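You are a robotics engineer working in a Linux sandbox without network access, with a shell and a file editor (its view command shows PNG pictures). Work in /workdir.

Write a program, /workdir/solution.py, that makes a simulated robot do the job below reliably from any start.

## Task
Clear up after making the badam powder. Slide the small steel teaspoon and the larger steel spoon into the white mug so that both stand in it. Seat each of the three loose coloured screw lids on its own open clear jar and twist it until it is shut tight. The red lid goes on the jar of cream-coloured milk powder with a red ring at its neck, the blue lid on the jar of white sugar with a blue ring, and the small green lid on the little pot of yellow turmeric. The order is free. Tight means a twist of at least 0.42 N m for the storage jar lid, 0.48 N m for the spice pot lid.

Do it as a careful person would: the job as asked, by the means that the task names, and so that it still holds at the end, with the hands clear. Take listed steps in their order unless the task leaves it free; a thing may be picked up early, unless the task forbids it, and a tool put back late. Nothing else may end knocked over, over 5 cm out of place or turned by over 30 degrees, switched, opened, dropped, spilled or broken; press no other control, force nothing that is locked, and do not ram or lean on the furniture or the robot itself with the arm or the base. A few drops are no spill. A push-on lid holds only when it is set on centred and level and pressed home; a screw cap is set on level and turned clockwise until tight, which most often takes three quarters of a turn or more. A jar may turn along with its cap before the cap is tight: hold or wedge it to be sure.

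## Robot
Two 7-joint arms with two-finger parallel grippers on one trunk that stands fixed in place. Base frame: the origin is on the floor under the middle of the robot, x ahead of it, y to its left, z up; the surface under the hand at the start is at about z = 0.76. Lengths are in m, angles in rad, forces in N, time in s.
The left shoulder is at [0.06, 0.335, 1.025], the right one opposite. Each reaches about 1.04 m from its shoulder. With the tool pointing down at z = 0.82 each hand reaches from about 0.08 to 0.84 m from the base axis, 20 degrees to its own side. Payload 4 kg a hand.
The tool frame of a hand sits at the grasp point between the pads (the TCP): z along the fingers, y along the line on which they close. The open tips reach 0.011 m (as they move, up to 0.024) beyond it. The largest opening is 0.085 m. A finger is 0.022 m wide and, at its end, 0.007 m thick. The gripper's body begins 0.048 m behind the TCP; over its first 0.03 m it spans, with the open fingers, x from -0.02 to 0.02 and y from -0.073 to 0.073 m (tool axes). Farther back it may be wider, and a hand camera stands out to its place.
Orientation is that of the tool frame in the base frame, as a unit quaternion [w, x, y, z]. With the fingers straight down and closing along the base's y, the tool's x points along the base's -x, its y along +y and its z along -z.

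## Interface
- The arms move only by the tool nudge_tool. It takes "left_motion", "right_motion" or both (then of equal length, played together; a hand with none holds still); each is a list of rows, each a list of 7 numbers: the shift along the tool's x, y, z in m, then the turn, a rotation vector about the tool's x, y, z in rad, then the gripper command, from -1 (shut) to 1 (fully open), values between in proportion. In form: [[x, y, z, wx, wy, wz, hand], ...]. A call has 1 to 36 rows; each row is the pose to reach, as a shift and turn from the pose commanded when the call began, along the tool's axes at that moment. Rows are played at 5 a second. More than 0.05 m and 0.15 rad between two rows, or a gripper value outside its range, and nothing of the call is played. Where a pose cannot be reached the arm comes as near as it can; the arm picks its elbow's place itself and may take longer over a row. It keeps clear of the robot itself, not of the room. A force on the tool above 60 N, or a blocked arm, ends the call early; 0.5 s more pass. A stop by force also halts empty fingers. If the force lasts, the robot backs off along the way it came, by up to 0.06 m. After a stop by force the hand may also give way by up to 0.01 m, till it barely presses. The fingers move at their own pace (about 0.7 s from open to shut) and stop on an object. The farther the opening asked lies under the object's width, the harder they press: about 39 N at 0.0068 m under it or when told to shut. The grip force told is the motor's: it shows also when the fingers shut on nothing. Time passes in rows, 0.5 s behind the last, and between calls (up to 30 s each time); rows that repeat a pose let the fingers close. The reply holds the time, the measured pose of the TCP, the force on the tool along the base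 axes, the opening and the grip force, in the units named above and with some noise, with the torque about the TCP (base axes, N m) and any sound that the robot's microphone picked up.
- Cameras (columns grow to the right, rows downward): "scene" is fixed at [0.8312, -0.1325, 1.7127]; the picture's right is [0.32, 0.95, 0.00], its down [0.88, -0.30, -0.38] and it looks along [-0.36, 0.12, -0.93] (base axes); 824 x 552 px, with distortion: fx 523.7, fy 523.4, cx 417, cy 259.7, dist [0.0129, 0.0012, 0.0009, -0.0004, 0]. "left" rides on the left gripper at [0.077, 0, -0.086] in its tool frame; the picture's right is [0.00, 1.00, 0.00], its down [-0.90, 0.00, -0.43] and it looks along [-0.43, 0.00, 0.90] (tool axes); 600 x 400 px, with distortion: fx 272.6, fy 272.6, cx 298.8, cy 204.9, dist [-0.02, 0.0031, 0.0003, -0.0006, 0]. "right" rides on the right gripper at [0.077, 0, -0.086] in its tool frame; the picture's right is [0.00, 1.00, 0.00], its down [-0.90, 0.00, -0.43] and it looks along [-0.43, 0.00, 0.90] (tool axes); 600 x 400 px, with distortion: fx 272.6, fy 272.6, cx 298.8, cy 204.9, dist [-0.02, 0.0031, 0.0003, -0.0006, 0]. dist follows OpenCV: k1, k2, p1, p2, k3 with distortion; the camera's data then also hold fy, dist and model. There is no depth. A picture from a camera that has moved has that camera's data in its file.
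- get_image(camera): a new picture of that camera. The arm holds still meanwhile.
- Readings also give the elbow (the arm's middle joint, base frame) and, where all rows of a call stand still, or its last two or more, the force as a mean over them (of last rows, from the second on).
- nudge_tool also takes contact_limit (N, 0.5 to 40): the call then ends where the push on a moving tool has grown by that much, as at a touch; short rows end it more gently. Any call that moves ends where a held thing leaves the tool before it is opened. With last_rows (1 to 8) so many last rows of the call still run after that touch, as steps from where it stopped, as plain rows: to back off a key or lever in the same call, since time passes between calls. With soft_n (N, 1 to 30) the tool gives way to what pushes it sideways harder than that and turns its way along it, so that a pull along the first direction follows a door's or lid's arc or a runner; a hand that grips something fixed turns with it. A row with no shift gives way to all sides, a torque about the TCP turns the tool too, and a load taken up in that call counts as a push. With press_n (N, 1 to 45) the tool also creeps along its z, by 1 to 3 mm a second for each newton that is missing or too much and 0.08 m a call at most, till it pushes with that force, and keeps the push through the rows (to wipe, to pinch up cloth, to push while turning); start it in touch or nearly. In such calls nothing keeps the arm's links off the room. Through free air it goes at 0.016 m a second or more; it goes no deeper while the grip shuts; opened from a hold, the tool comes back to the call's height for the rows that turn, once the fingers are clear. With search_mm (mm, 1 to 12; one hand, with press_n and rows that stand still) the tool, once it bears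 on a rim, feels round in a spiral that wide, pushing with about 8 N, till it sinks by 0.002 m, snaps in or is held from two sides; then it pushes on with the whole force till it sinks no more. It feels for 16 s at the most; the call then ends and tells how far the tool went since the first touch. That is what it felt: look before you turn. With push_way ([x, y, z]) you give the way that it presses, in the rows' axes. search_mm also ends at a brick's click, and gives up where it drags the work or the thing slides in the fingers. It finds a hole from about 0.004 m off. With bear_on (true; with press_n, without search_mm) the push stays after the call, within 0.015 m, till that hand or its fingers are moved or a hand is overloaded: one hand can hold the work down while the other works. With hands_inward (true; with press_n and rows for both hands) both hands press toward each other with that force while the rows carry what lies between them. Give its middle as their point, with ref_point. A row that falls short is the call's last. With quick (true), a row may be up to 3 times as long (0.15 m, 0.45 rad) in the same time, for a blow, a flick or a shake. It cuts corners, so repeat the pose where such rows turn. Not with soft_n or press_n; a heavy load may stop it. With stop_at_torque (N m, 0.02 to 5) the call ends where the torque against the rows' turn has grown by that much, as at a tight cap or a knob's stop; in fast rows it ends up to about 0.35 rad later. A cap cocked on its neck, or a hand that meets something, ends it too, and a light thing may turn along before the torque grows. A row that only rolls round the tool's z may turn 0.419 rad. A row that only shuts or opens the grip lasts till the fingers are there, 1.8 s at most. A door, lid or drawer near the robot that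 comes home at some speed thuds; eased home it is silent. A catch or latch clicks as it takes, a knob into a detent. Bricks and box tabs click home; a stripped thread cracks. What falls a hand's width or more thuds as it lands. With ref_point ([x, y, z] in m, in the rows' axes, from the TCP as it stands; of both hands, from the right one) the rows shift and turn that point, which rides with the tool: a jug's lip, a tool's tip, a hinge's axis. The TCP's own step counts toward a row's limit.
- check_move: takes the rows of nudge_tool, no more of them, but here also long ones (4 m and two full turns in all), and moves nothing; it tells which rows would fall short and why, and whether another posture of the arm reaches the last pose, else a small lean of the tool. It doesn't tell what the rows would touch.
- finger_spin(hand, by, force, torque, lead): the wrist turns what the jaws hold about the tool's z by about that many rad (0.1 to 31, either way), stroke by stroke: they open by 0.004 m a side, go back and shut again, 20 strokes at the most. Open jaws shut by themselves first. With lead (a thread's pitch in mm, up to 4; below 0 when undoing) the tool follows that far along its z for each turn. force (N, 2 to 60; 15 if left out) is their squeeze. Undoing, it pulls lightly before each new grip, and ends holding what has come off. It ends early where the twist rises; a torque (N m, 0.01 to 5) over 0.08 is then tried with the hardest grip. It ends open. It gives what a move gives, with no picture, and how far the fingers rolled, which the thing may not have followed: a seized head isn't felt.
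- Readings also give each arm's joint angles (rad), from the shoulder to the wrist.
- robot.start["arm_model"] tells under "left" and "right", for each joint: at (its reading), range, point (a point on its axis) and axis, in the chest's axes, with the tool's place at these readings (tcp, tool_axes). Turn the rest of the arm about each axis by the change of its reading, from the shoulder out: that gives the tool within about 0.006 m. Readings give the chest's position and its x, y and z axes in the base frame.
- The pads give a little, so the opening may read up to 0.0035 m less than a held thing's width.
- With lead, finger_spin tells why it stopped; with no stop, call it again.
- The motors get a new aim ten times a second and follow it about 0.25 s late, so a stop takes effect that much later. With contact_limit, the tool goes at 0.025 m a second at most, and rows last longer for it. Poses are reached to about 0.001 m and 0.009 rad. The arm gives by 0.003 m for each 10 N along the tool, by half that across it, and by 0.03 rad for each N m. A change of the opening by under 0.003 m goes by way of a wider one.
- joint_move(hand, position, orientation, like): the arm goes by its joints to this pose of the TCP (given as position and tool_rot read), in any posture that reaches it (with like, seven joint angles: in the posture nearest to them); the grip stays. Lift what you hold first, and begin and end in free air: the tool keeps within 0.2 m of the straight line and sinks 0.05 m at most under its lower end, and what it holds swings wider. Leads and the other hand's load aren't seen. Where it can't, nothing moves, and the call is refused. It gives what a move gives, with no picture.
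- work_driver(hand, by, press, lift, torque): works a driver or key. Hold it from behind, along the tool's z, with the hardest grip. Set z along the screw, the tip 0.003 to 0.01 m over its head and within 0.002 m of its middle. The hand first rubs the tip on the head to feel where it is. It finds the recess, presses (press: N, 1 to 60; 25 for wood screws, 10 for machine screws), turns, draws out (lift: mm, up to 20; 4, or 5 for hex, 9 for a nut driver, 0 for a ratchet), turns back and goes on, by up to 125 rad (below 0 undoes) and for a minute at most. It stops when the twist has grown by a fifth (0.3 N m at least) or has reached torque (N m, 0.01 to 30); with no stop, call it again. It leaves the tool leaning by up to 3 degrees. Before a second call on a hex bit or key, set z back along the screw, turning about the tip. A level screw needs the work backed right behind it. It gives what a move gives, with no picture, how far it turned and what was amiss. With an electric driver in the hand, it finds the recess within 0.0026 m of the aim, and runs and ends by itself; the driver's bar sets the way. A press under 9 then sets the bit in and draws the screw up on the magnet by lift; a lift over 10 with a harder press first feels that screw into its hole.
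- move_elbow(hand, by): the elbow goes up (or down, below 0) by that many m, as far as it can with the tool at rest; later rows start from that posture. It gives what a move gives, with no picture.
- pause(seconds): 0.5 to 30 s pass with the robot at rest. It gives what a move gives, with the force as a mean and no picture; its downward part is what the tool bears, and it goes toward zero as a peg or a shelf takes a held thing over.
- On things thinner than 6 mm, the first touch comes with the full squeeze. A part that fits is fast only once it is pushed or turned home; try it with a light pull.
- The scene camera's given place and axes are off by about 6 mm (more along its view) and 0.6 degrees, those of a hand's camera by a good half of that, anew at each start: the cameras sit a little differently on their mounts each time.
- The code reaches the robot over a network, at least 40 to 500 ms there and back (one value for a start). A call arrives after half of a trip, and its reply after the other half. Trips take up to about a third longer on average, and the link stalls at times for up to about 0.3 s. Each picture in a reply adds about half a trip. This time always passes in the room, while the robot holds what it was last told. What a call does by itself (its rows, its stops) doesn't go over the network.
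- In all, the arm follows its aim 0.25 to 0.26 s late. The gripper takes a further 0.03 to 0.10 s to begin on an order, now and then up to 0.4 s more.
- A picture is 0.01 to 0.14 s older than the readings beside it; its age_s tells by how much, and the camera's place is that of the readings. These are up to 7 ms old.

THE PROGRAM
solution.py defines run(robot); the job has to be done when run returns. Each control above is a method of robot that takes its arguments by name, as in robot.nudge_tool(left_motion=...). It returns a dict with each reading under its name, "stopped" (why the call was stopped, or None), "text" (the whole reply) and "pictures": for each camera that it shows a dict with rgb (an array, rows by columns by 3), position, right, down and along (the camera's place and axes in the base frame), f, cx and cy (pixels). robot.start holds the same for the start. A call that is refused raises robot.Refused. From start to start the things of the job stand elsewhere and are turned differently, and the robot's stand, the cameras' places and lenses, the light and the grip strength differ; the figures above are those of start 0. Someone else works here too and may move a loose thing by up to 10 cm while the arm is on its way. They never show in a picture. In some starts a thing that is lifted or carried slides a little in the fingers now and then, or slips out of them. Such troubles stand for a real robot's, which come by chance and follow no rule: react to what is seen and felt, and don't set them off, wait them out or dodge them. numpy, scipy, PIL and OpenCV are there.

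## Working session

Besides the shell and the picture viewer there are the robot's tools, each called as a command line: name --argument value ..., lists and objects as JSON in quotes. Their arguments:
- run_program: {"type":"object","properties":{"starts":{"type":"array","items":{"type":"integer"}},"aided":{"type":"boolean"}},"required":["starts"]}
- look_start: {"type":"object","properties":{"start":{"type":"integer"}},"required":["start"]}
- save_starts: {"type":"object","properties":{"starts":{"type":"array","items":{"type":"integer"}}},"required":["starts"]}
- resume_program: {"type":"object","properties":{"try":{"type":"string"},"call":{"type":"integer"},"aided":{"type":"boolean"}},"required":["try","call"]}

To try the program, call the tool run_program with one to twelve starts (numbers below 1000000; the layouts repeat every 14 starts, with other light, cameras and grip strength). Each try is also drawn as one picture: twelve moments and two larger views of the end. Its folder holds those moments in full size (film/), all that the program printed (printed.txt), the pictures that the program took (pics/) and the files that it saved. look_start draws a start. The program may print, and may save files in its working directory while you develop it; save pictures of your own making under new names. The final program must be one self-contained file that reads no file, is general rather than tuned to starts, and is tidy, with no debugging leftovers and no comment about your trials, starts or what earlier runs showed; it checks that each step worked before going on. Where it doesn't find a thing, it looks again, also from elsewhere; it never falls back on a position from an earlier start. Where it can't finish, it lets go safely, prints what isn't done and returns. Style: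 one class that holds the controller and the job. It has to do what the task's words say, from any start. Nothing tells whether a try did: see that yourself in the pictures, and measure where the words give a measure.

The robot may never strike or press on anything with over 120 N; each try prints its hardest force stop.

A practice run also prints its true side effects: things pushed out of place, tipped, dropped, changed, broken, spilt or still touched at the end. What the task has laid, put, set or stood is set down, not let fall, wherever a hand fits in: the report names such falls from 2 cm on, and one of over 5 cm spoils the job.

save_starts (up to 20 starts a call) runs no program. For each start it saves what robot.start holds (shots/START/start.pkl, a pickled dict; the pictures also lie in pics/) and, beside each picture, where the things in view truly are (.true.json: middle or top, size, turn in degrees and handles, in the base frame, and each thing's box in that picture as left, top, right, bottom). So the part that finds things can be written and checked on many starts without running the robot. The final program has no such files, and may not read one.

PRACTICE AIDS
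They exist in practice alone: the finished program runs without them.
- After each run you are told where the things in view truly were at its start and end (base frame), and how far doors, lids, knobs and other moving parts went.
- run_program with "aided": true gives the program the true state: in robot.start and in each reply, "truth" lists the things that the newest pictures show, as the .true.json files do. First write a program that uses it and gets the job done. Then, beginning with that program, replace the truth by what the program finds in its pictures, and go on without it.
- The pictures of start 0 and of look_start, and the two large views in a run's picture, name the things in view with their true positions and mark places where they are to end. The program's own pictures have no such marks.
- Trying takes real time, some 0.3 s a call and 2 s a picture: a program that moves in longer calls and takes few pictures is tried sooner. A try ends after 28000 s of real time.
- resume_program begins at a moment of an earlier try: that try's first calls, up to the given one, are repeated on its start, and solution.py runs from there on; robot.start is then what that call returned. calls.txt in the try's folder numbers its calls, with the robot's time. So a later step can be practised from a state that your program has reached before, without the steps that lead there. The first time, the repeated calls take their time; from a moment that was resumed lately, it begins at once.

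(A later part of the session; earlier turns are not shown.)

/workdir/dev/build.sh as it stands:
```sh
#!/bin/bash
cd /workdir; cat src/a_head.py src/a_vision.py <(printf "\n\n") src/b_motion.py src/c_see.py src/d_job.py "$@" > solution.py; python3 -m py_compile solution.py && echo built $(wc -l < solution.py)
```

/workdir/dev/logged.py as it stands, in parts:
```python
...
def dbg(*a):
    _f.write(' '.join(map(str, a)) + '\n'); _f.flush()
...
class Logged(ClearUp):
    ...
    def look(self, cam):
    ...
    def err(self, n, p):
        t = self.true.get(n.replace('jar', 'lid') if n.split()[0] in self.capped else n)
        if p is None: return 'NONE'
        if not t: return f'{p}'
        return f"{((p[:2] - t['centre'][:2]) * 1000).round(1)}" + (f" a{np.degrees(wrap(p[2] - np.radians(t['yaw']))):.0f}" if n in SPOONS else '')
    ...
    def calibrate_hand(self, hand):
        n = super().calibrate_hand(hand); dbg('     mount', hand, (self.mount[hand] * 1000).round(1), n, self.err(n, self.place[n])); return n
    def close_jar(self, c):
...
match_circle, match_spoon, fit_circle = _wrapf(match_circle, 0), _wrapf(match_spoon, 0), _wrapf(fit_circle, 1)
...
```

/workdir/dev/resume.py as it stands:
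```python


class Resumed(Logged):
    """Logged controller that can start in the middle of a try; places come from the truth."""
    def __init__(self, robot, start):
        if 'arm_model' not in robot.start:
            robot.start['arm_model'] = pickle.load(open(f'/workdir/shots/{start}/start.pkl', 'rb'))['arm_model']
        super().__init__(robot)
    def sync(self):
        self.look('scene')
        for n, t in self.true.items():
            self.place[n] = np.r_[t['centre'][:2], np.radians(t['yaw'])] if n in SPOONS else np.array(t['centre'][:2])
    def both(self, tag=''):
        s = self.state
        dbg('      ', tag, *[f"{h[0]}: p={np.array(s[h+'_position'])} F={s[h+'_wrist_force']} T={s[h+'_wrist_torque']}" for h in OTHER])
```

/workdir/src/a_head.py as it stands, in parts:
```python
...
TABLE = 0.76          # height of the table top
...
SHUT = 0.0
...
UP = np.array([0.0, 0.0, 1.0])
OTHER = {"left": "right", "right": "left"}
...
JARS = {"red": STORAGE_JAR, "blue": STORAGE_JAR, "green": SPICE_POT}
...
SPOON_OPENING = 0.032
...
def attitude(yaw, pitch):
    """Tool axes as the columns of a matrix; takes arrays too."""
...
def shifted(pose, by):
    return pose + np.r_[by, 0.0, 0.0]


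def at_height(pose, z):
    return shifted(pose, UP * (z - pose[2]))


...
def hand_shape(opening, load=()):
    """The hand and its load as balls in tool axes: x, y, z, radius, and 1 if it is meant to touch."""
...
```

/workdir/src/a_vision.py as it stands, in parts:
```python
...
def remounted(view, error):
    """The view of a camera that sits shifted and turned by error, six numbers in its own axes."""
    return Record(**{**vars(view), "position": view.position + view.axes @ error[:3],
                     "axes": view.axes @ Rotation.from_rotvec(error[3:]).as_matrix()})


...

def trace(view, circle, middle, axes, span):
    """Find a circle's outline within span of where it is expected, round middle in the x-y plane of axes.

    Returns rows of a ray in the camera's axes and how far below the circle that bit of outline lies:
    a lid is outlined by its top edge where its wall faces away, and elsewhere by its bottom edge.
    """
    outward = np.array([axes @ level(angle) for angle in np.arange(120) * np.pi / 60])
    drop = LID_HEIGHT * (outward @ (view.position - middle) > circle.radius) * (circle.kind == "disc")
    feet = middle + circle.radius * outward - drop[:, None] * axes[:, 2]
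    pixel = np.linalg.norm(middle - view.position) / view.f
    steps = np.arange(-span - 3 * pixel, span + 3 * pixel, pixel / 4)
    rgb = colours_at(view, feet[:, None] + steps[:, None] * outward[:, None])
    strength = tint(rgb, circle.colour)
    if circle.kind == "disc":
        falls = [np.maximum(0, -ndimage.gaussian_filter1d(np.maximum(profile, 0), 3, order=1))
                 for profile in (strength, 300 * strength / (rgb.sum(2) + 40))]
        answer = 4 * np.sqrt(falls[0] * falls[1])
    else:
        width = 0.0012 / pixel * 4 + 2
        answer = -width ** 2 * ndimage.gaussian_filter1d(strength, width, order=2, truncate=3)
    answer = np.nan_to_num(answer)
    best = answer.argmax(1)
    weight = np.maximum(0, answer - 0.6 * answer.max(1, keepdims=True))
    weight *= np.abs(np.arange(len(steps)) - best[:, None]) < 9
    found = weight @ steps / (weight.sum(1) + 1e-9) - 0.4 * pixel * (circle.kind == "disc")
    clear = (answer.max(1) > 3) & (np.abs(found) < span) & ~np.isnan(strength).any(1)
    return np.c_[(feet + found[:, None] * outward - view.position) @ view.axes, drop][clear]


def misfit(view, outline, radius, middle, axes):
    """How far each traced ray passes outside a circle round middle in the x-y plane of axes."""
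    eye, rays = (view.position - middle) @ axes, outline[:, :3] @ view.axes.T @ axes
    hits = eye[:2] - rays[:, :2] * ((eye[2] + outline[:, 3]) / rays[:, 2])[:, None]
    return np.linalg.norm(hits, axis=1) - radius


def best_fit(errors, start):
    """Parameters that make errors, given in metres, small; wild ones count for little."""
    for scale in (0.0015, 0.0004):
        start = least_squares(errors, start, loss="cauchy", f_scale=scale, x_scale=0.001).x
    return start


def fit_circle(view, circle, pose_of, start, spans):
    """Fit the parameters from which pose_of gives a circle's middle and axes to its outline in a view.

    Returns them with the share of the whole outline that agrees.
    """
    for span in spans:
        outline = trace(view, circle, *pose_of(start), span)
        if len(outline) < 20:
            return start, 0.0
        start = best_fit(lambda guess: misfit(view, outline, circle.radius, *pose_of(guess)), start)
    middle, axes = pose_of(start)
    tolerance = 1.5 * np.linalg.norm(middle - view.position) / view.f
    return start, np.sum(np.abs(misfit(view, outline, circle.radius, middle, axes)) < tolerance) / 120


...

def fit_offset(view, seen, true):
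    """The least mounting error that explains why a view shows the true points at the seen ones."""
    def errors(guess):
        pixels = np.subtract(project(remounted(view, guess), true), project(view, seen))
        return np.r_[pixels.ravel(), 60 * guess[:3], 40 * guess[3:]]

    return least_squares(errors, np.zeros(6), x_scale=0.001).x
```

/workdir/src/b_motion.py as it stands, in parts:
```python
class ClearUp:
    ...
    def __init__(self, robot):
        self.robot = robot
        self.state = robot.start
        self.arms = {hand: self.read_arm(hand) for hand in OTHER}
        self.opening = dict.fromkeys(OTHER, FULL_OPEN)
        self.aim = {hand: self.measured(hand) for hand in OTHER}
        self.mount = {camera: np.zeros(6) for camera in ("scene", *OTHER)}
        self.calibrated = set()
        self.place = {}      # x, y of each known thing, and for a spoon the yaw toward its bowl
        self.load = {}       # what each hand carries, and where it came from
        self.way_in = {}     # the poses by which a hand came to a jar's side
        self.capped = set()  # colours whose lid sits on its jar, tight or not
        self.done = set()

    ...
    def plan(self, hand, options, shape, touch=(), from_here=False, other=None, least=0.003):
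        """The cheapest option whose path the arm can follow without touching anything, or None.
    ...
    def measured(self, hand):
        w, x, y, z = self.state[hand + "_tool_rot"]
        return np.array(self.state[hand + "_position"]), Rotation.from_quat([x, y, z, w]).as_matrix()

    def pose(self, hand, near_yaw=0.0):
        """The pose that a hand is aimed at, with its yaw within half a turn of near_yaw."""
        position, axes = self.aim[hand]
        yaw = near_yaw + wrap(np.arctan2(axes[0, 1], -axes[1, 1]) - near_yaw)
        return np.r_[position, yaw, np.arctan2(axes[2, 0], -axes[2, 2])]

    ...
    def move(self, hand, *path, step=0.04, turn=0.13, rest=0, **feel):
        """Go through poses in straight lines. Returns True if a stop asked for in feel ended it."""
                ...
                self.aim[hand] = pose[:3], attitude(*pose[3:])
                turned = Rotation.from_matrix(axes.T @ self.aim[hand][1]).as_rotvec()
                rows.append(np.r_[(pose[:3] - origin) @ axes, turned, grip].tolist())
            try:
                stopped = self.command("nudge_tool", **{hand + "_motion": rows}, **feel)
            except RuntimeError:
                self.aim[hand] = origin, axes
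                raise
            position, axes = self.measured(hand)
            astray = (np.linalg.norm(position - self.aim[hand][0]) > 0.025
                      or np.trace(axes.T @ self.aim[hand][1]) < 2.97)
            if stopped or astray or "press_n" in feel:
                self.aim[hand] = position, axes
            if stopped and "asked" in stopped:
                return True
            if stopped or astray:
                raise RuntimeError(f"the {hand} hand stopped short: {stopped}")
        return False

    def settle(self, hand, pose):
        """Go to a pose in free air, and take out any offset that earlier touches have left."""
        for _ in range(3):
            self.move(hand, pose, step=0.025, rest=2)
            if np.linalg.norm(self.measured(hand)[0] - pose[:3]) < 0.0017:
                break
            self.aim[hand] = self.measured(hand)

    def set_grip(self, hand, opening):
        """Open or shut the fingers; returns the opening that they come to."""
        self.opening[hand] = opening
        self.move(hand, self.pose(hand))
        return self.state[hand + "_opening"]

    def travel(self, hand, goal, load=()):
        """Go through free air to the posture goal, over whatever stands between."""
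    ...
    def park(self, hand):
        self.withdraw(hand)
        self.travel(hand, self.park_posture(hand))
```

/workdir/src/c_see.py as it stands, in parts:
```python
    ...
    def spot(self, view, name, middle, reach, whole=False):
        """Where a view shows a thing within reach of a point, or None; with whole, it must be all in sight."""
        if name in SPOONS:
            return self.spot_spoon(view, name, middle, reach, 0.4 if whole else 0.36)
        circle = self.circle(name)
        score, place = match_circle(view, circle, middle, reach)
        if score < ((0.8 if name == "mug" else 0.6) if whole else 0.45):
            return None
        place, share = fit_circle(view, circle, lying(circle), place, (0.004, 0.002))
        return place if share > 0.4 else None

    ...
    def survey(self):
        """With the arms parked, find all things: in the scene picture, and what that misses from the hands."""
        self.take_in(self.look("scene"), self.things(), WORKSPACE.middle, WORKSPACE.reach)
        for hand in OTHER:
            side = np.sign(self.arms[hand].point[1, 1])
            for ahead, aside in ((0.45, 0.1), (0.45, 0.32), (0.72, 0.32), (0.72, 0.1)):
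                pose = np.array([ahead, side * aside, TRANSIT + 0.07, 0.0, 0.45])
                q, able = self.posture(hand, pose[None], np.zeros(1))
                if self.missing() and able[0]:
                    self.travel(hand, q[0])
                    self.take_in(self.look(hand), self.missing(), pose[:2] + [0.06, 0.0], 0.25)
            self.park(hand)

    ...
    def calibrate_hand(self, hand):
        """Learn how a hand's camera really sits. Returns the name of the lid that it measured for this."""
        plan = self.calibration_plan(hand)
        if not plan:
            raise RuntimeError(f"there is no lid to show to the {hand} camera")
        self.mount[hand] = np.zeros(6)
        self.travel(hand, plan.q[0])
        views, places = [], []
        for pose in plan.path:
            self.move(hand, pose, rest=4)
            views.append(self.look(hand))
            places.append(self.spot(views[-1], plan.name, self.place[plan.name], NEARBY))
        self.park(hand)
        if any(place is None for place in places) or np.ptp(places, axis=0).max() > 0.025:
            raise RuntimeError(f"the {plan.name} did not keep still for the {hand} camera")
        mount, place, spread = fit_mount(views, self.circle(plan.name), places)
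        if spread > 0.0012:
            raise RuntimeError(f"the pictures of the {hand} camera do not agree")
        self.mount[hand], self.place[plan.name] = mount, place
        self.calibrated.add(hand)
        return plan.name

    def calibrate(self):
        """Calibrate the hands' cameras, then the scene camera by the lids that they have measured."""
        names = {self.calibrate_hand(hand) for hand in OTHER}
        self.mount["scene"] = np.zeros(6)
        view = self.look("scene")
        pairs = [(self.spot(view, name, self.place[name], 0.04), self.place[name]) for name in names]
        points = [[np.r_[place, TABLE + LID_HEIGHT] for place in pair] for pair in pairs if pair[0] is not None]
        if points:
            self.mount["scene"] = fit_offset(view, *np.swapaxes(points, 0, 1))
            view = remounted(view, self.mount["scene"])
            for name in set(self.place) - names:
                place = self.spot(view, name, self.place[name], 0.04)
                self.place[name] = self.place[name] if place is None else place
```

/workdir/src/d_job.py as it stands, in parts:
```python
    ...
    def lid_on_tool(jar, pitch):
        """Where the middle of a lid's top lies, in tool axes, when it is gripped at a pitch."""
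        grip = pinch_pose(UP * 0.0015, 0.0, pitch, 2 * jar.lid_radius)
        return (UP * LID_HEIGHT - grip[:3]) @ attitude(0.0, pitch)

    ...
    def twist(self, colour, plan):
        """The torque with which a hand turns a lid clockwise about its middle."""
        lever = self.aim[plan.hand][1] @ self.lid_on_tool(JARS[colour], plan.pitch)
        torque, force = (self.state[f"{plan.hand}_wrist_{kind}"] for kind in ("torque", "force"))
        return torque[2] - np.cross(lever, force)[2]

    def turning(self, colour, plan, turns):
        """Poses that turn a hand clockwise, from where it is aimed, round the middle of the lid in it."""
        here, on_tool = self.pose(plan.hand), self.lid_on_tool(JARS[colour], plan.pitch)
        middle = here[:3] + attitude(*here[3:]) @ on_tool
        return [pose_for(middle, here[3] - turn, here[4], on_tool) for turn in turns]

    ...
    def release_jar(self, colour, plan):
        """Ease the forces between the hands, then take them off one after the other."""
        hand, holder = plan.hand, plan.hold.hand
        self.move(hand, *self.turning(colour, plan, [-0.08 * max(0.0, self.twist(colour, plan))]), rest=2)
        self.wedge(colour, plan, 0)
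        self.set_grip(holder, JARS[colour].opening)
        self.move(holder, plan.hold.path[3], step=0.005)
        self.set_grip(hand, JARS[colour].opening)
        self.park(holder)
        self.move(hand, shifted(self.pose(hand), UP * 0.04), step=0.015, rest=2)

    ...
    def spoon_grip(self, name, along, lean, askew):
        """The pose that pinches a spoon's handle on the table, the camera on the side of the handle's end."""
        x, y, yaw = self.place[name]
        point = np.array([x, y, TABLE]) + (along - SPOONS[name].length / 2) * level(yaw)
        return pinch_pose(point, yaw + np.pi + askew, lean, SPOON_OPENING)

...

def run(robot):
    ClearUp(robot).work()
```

View /tmp/m.png

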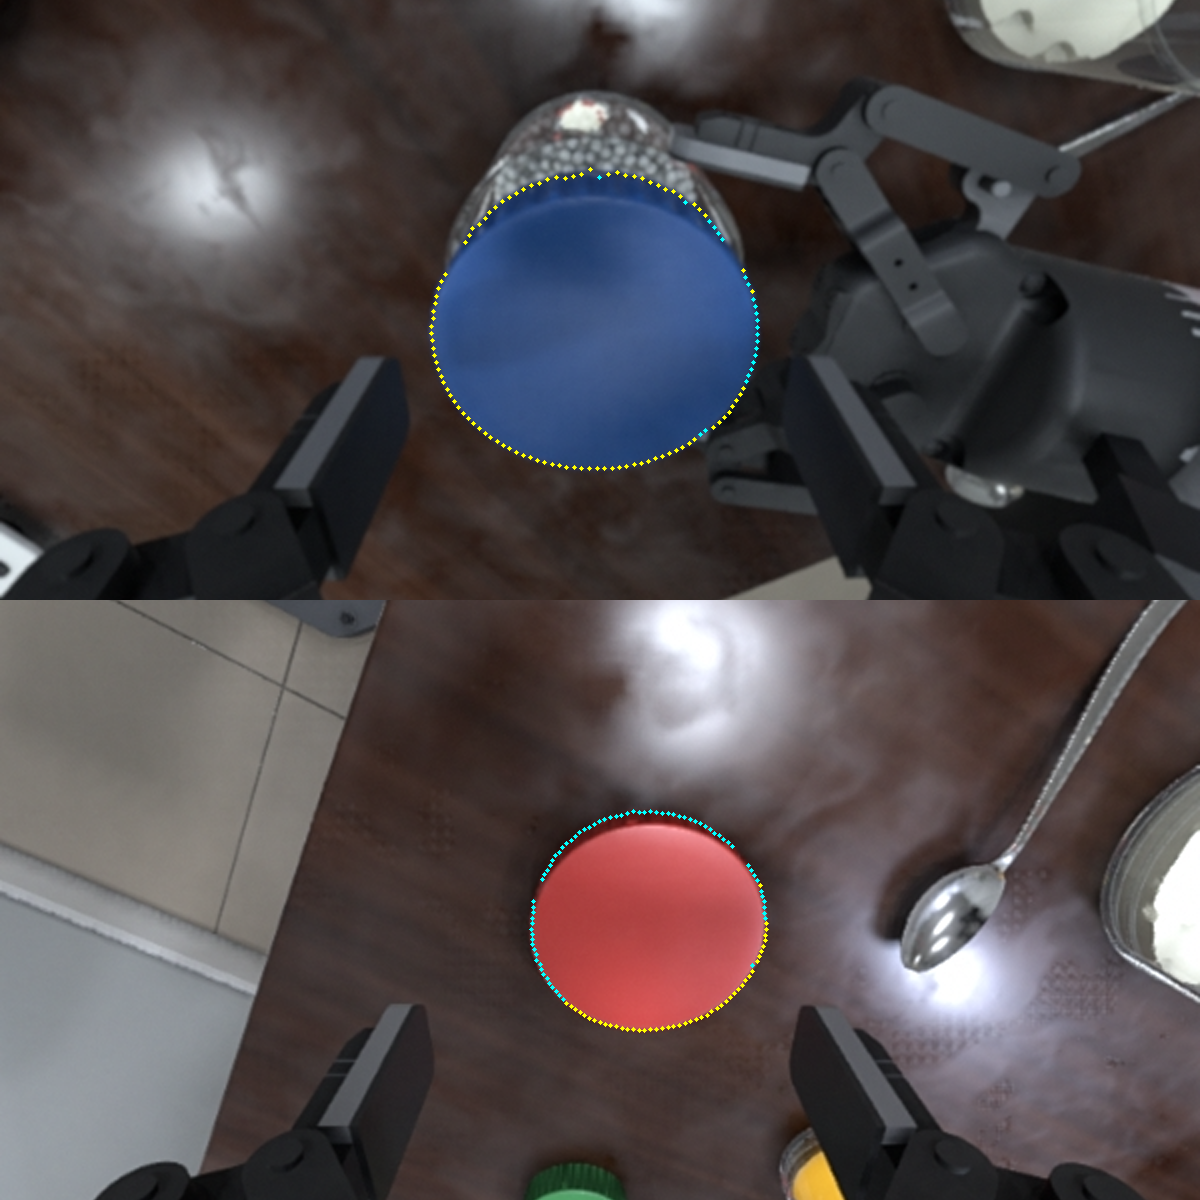

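```bash
cd /workdir; python3 - <<'EOF'
p='src/a_vision.py'; s=open(p).read()
s=s.replace('''def trace(view, circle, middle, axes, span):''','''def trace(view, circle, span, middle, axes, radius):''')
s=s.replace('''(outward @ (view.position - middle) > circle.radius)''','''(outward @ (view.position - middle) > radius)''')
s=s.replace('''feet = middle + circle.radius * outward''','''feet = middle + radius * outward''')
s=s.replace('''def misfit(view, outline, radius, middle, axes):''','''def misfit(view, outline, middle, axes, radius):''')
a=s.index("def fit_circle("); b=s.index("def fit_offset(")
s=s[:a]+'''def fit_circle(view, circle, shape_of, start, spans):
    """Fit the parameters from which shape_of gives a circle's middle, axes and radius to its outline in a view.

    Returns them with the share of the whole outline that agrees.
    """
    for span in spans:
        outline = trace(view, circle, span, *shape_of(start))
        if len(outline) < 20:
            return start, 0.0
        start = best_fit(lambda guess: misfit(view, outline, *shape_of(guess)), start)
    tolerance = 1.5 * np.linalg.norm(shape_of(start)[0] - view.position) / view.f
    return start, np.sum(np.abs(misfit(view, outline, *shape_of(start))) < tolerance) / 120


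def lying(circle):
    """The shape_of for a level circle at its usual height, with x, y and the radius as the parameters."""
    return lambda guess: (np.r_[guess[:2], TABLE + circle.height], np.eye(3), guess[2])


def fit_mount(views, circle, places):
    """A camera's mounting error from views of one lid found at places; also the lid's place and the misfit."""
    fit = np.r_[np.zeros(6), np.mean(places, 0), circle.radius]
    for span in (0.005, 0.002):
        outlines = [trace(remounted(view, fit[:6]), circle, span, *lying(circle)(np.r_[place, fit[8]]))
                    for view, place in zip(views, places)]

        def errors(guess):
            seen = [misfit(remounted(view, guess[:6]), outline, *lying(circle)(guess[6:]))
                    for view, outline in zip(views, outlines)]
            return np.concatenate(seen + [0.06 * guess[:3], 0.04 * guess[3:6]])

        fit = best_fit(errors, fit)
        places = [fit[6:8]] * len(views)
    return fit[:6], fit[6:8], np.percentile(np.abs(errors(fit)), 80)


'''+s[b:]
open(p,'w').write(s)
p='src/c_see.py'; s=open(p).read()
s=s.replace('''        place, share = fit_circle(view, circle, lying(circle), place, (0.004, 0.002))
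        return place if share > 0.4 else None''','''        fit, share = fit_circle(view, circle, lying(circle), np.r_[place, circle.radius], (0.004, 0.002))
        return fit[:2] if share > 0.4 and abs(fit[2] / circle.radius - 1) < 0.12 else None''')
s=s.replace('''        position, axes = self.measured(hand)
        fit, share = fit_circle(self.look(hand), self.circle(colour + " lid"),
                                lambda guess: (position + axes @ guess[:3], axes @ attitude(0.0, guess[3]).T),
                                np.r_[self.lid_on_tool(JARS[colour], pitch), pitch], (0.014, 0.006, 0.002))
''','''        position, axes = self.measured(hand)
        circle = self.circle(colour + " lid")

        def shape_of(guess):
            return position + axes @ guess[:3], axes @ attitude(0.0, guess[3]).T, circle.radius

        fit, share = fit_circle(self.look(hand), circle, shape_of,
                                np.r_[self.lid_on_tool(JARS[colour], pitch), pitch], (0.014, 0.006, 0.002))
''')
s=s.replace('''        self.calibrated.add(hand)
        return plan.name
''','''        self.calibrated[hand] = plan.name
''').replace('''"""Learn how a hand's camera really sits. Returns the name of the lid that it measured for this."""''','''"""Learn how a hand's camera really sits."""''')
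s=s.replace('''        names = {self.calibrate_hand(hand) for hand in OTHER}
''','''        for hand in OTHER:
            if hand not in self.calibrated:
                self.calibrate_hand(hand)
        names = set(self.calibrated.values()) & set(self.place)
''')
open(p,'w').write(s)
p='src/b_motion.py'; s=open(p).read()
s=s.replace("        self.calibrated = set()\n","        self.calibrated = {}  # the lid on which each hand's camera was calibrated\n")
open(p,'w').write(s)
p='src/d_job.py'; s=open(p).read()
s=s.replace('''        self.move(hand, *self.turning(colour, plan, [-0.08 * max(0.0, self.twist(colour, plan))]), rest=2)
''','')
open(p,'w').write(s)
p='dev/logged.py'; s=open(p).read()
s=s.replace("n = super().calibrate_hand(hand); dbg(","super().calibrate_hand(hand); n = self.calibrated[hand]; dbg(").replace("self.err(n, self.place[n])); return n","self.err(n, self.place[n]))")
open(p,'w').write(s)
EOF
cat > dev/y3.py <<'EOF'

def run(robot):
    b = Resumed(robot, 0); h = 'left'
    for name in ('teaspoon', 'spoon'):
      b.focus = [name]
      for along, lean, askew, press in (((0.02, 0, 0, 0), (0.02, 0, 0.3, 0), (0.02, 0, -0.3, 0), (0.02, -0.2, 0, 0), (0.02, 0.2, 0, 0), (0.02, -0.2, 0.2, 0), (0.02, 0.2, -0.4, 0), (0.035, 0, 0.6, 0), (0.02, 0, -0.6, 0)) if name == 'teaspoon' else ((0.045, 0, 0.6, 0), (0.045, 0.2, -0.6, 0), (0.045, -0.35, 0.3, 0), (0.035, 0, -0.4, 0))):
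        b.sync()
        grip = b.spoon_grip(name, along, lean, askew)
        dbg('---', name, along, lean, askew)
        b.opening[h] = SPOON_OPENING
        p = b.plan(h, [Record(cost=0, path=[at_height(grip, 0.95), grip])], hand_shape(SPOON_OPENING), [name], least=0.0)
        if not p: dbg('no plan'); continue
        b.move(h, at_height(b.pose(h), 0.95))
        b.travel(h, p.q[0])
        b.settle(h, shifted(grip, UP * 0.02))
        b.move(h, shifted(grip, -UP * 0.008), contact_limit=2)
        try:
            for o in ((0.016, 0.012, 0.008, 0.004) if name == 'teaspoon' else (0.02, 0.016, 0.012, 0.008)):
                b.set_grip(h, o)
            b.move(h, shifted(grip, UP * 0.015), step=0.006)
            b.set_grip(h, SHUT)
            b.move(h, shifted(grip, -UP * 0.004), contact_limit=2)
        except RuntimeError as e: dbg(e)
        b.set_grip(h, SPOON_OPENING)
        b.move(h, at_height(b.pose(h), 0.95))
        b.look(h)
EOF
cat > /tmp/edit.py <<'EOF'
p='/workdir/dev/y3.py'; s=open(p).read()
s=s.replace("def run(robot):\n    b = Resumed(robot, 0); h = 'left'\n","def run(robot):\n    b = Resumed(robot, 3); h = 'left'; b.park('right')\n")
open(p,'w').write(s)
EOF
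python3 /tmp/edit.py; dev/build.sh dev/logged.py dev/resume.py dev/y3.py
```

```text
built 1339
```

run_program --starts '[4]' --aided true

```text
start 4: the program ran to its end; ended at 278 s after 199 calls; force stops 0; side effects: none; picture: runs/021_start4/film.png
truly, at the start (base frame, m): teaspoon middle [0.467, 0.057, 0.767], turned 133.0 degrees; mug top [0.94, 0.107, 0.767], turned 147.0 degrees; spoon middle [0.5, 0.15, 0.769], turned 0.0 degrees; storage jar middle [0.67, 0.0, 0.821], turned -90.0 degrees; storage jar middle [0.68, 0.2, 0.821], turned -90.0 degrees; spice pot middle [0.604, -0.156, 0.804], turned -129.0 degrees; storage jar lid middle [0.5, -0.12, 0.767], turned -90.0 degrees; spice pot lid middle [0.55, -0.27, 0.767], turned -90.0 degrees; storage jar lid middle [0.53, 0.3, 0.767], turned -90.0 degrees; big grinder jar lid middle [0.721, -0.346, 0.78], turned -70.0 degrees
truly, at the end (base frame, m): teaspoon middle [0.501, 0.063, 0.767], turned 98.0 degrees; mug top [0.94, 0.107, 0.767], turned 147.0 degrees; spoon middle [0.503, 0.131, 0.769], turned -36.0 degrees; storage jar middle [0.67, 0.0, 0.821], turned -90.0 degrees; storage jar middle [0.68, 0.2, 0.821], turned -90.0 degrees; spice pot middle [0.604, -0.156, 0.804], turned -129.0 degrees; storage jar lid middle [0.53, 0.3, 0.767], turned -90.0 degrees; storage jar lid middle [0.5, -0.12, 0.767], turned -90.0 degrees; spice pot lid middle [0.55, -0.27, 0.767], turned -90.0 degrees
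```

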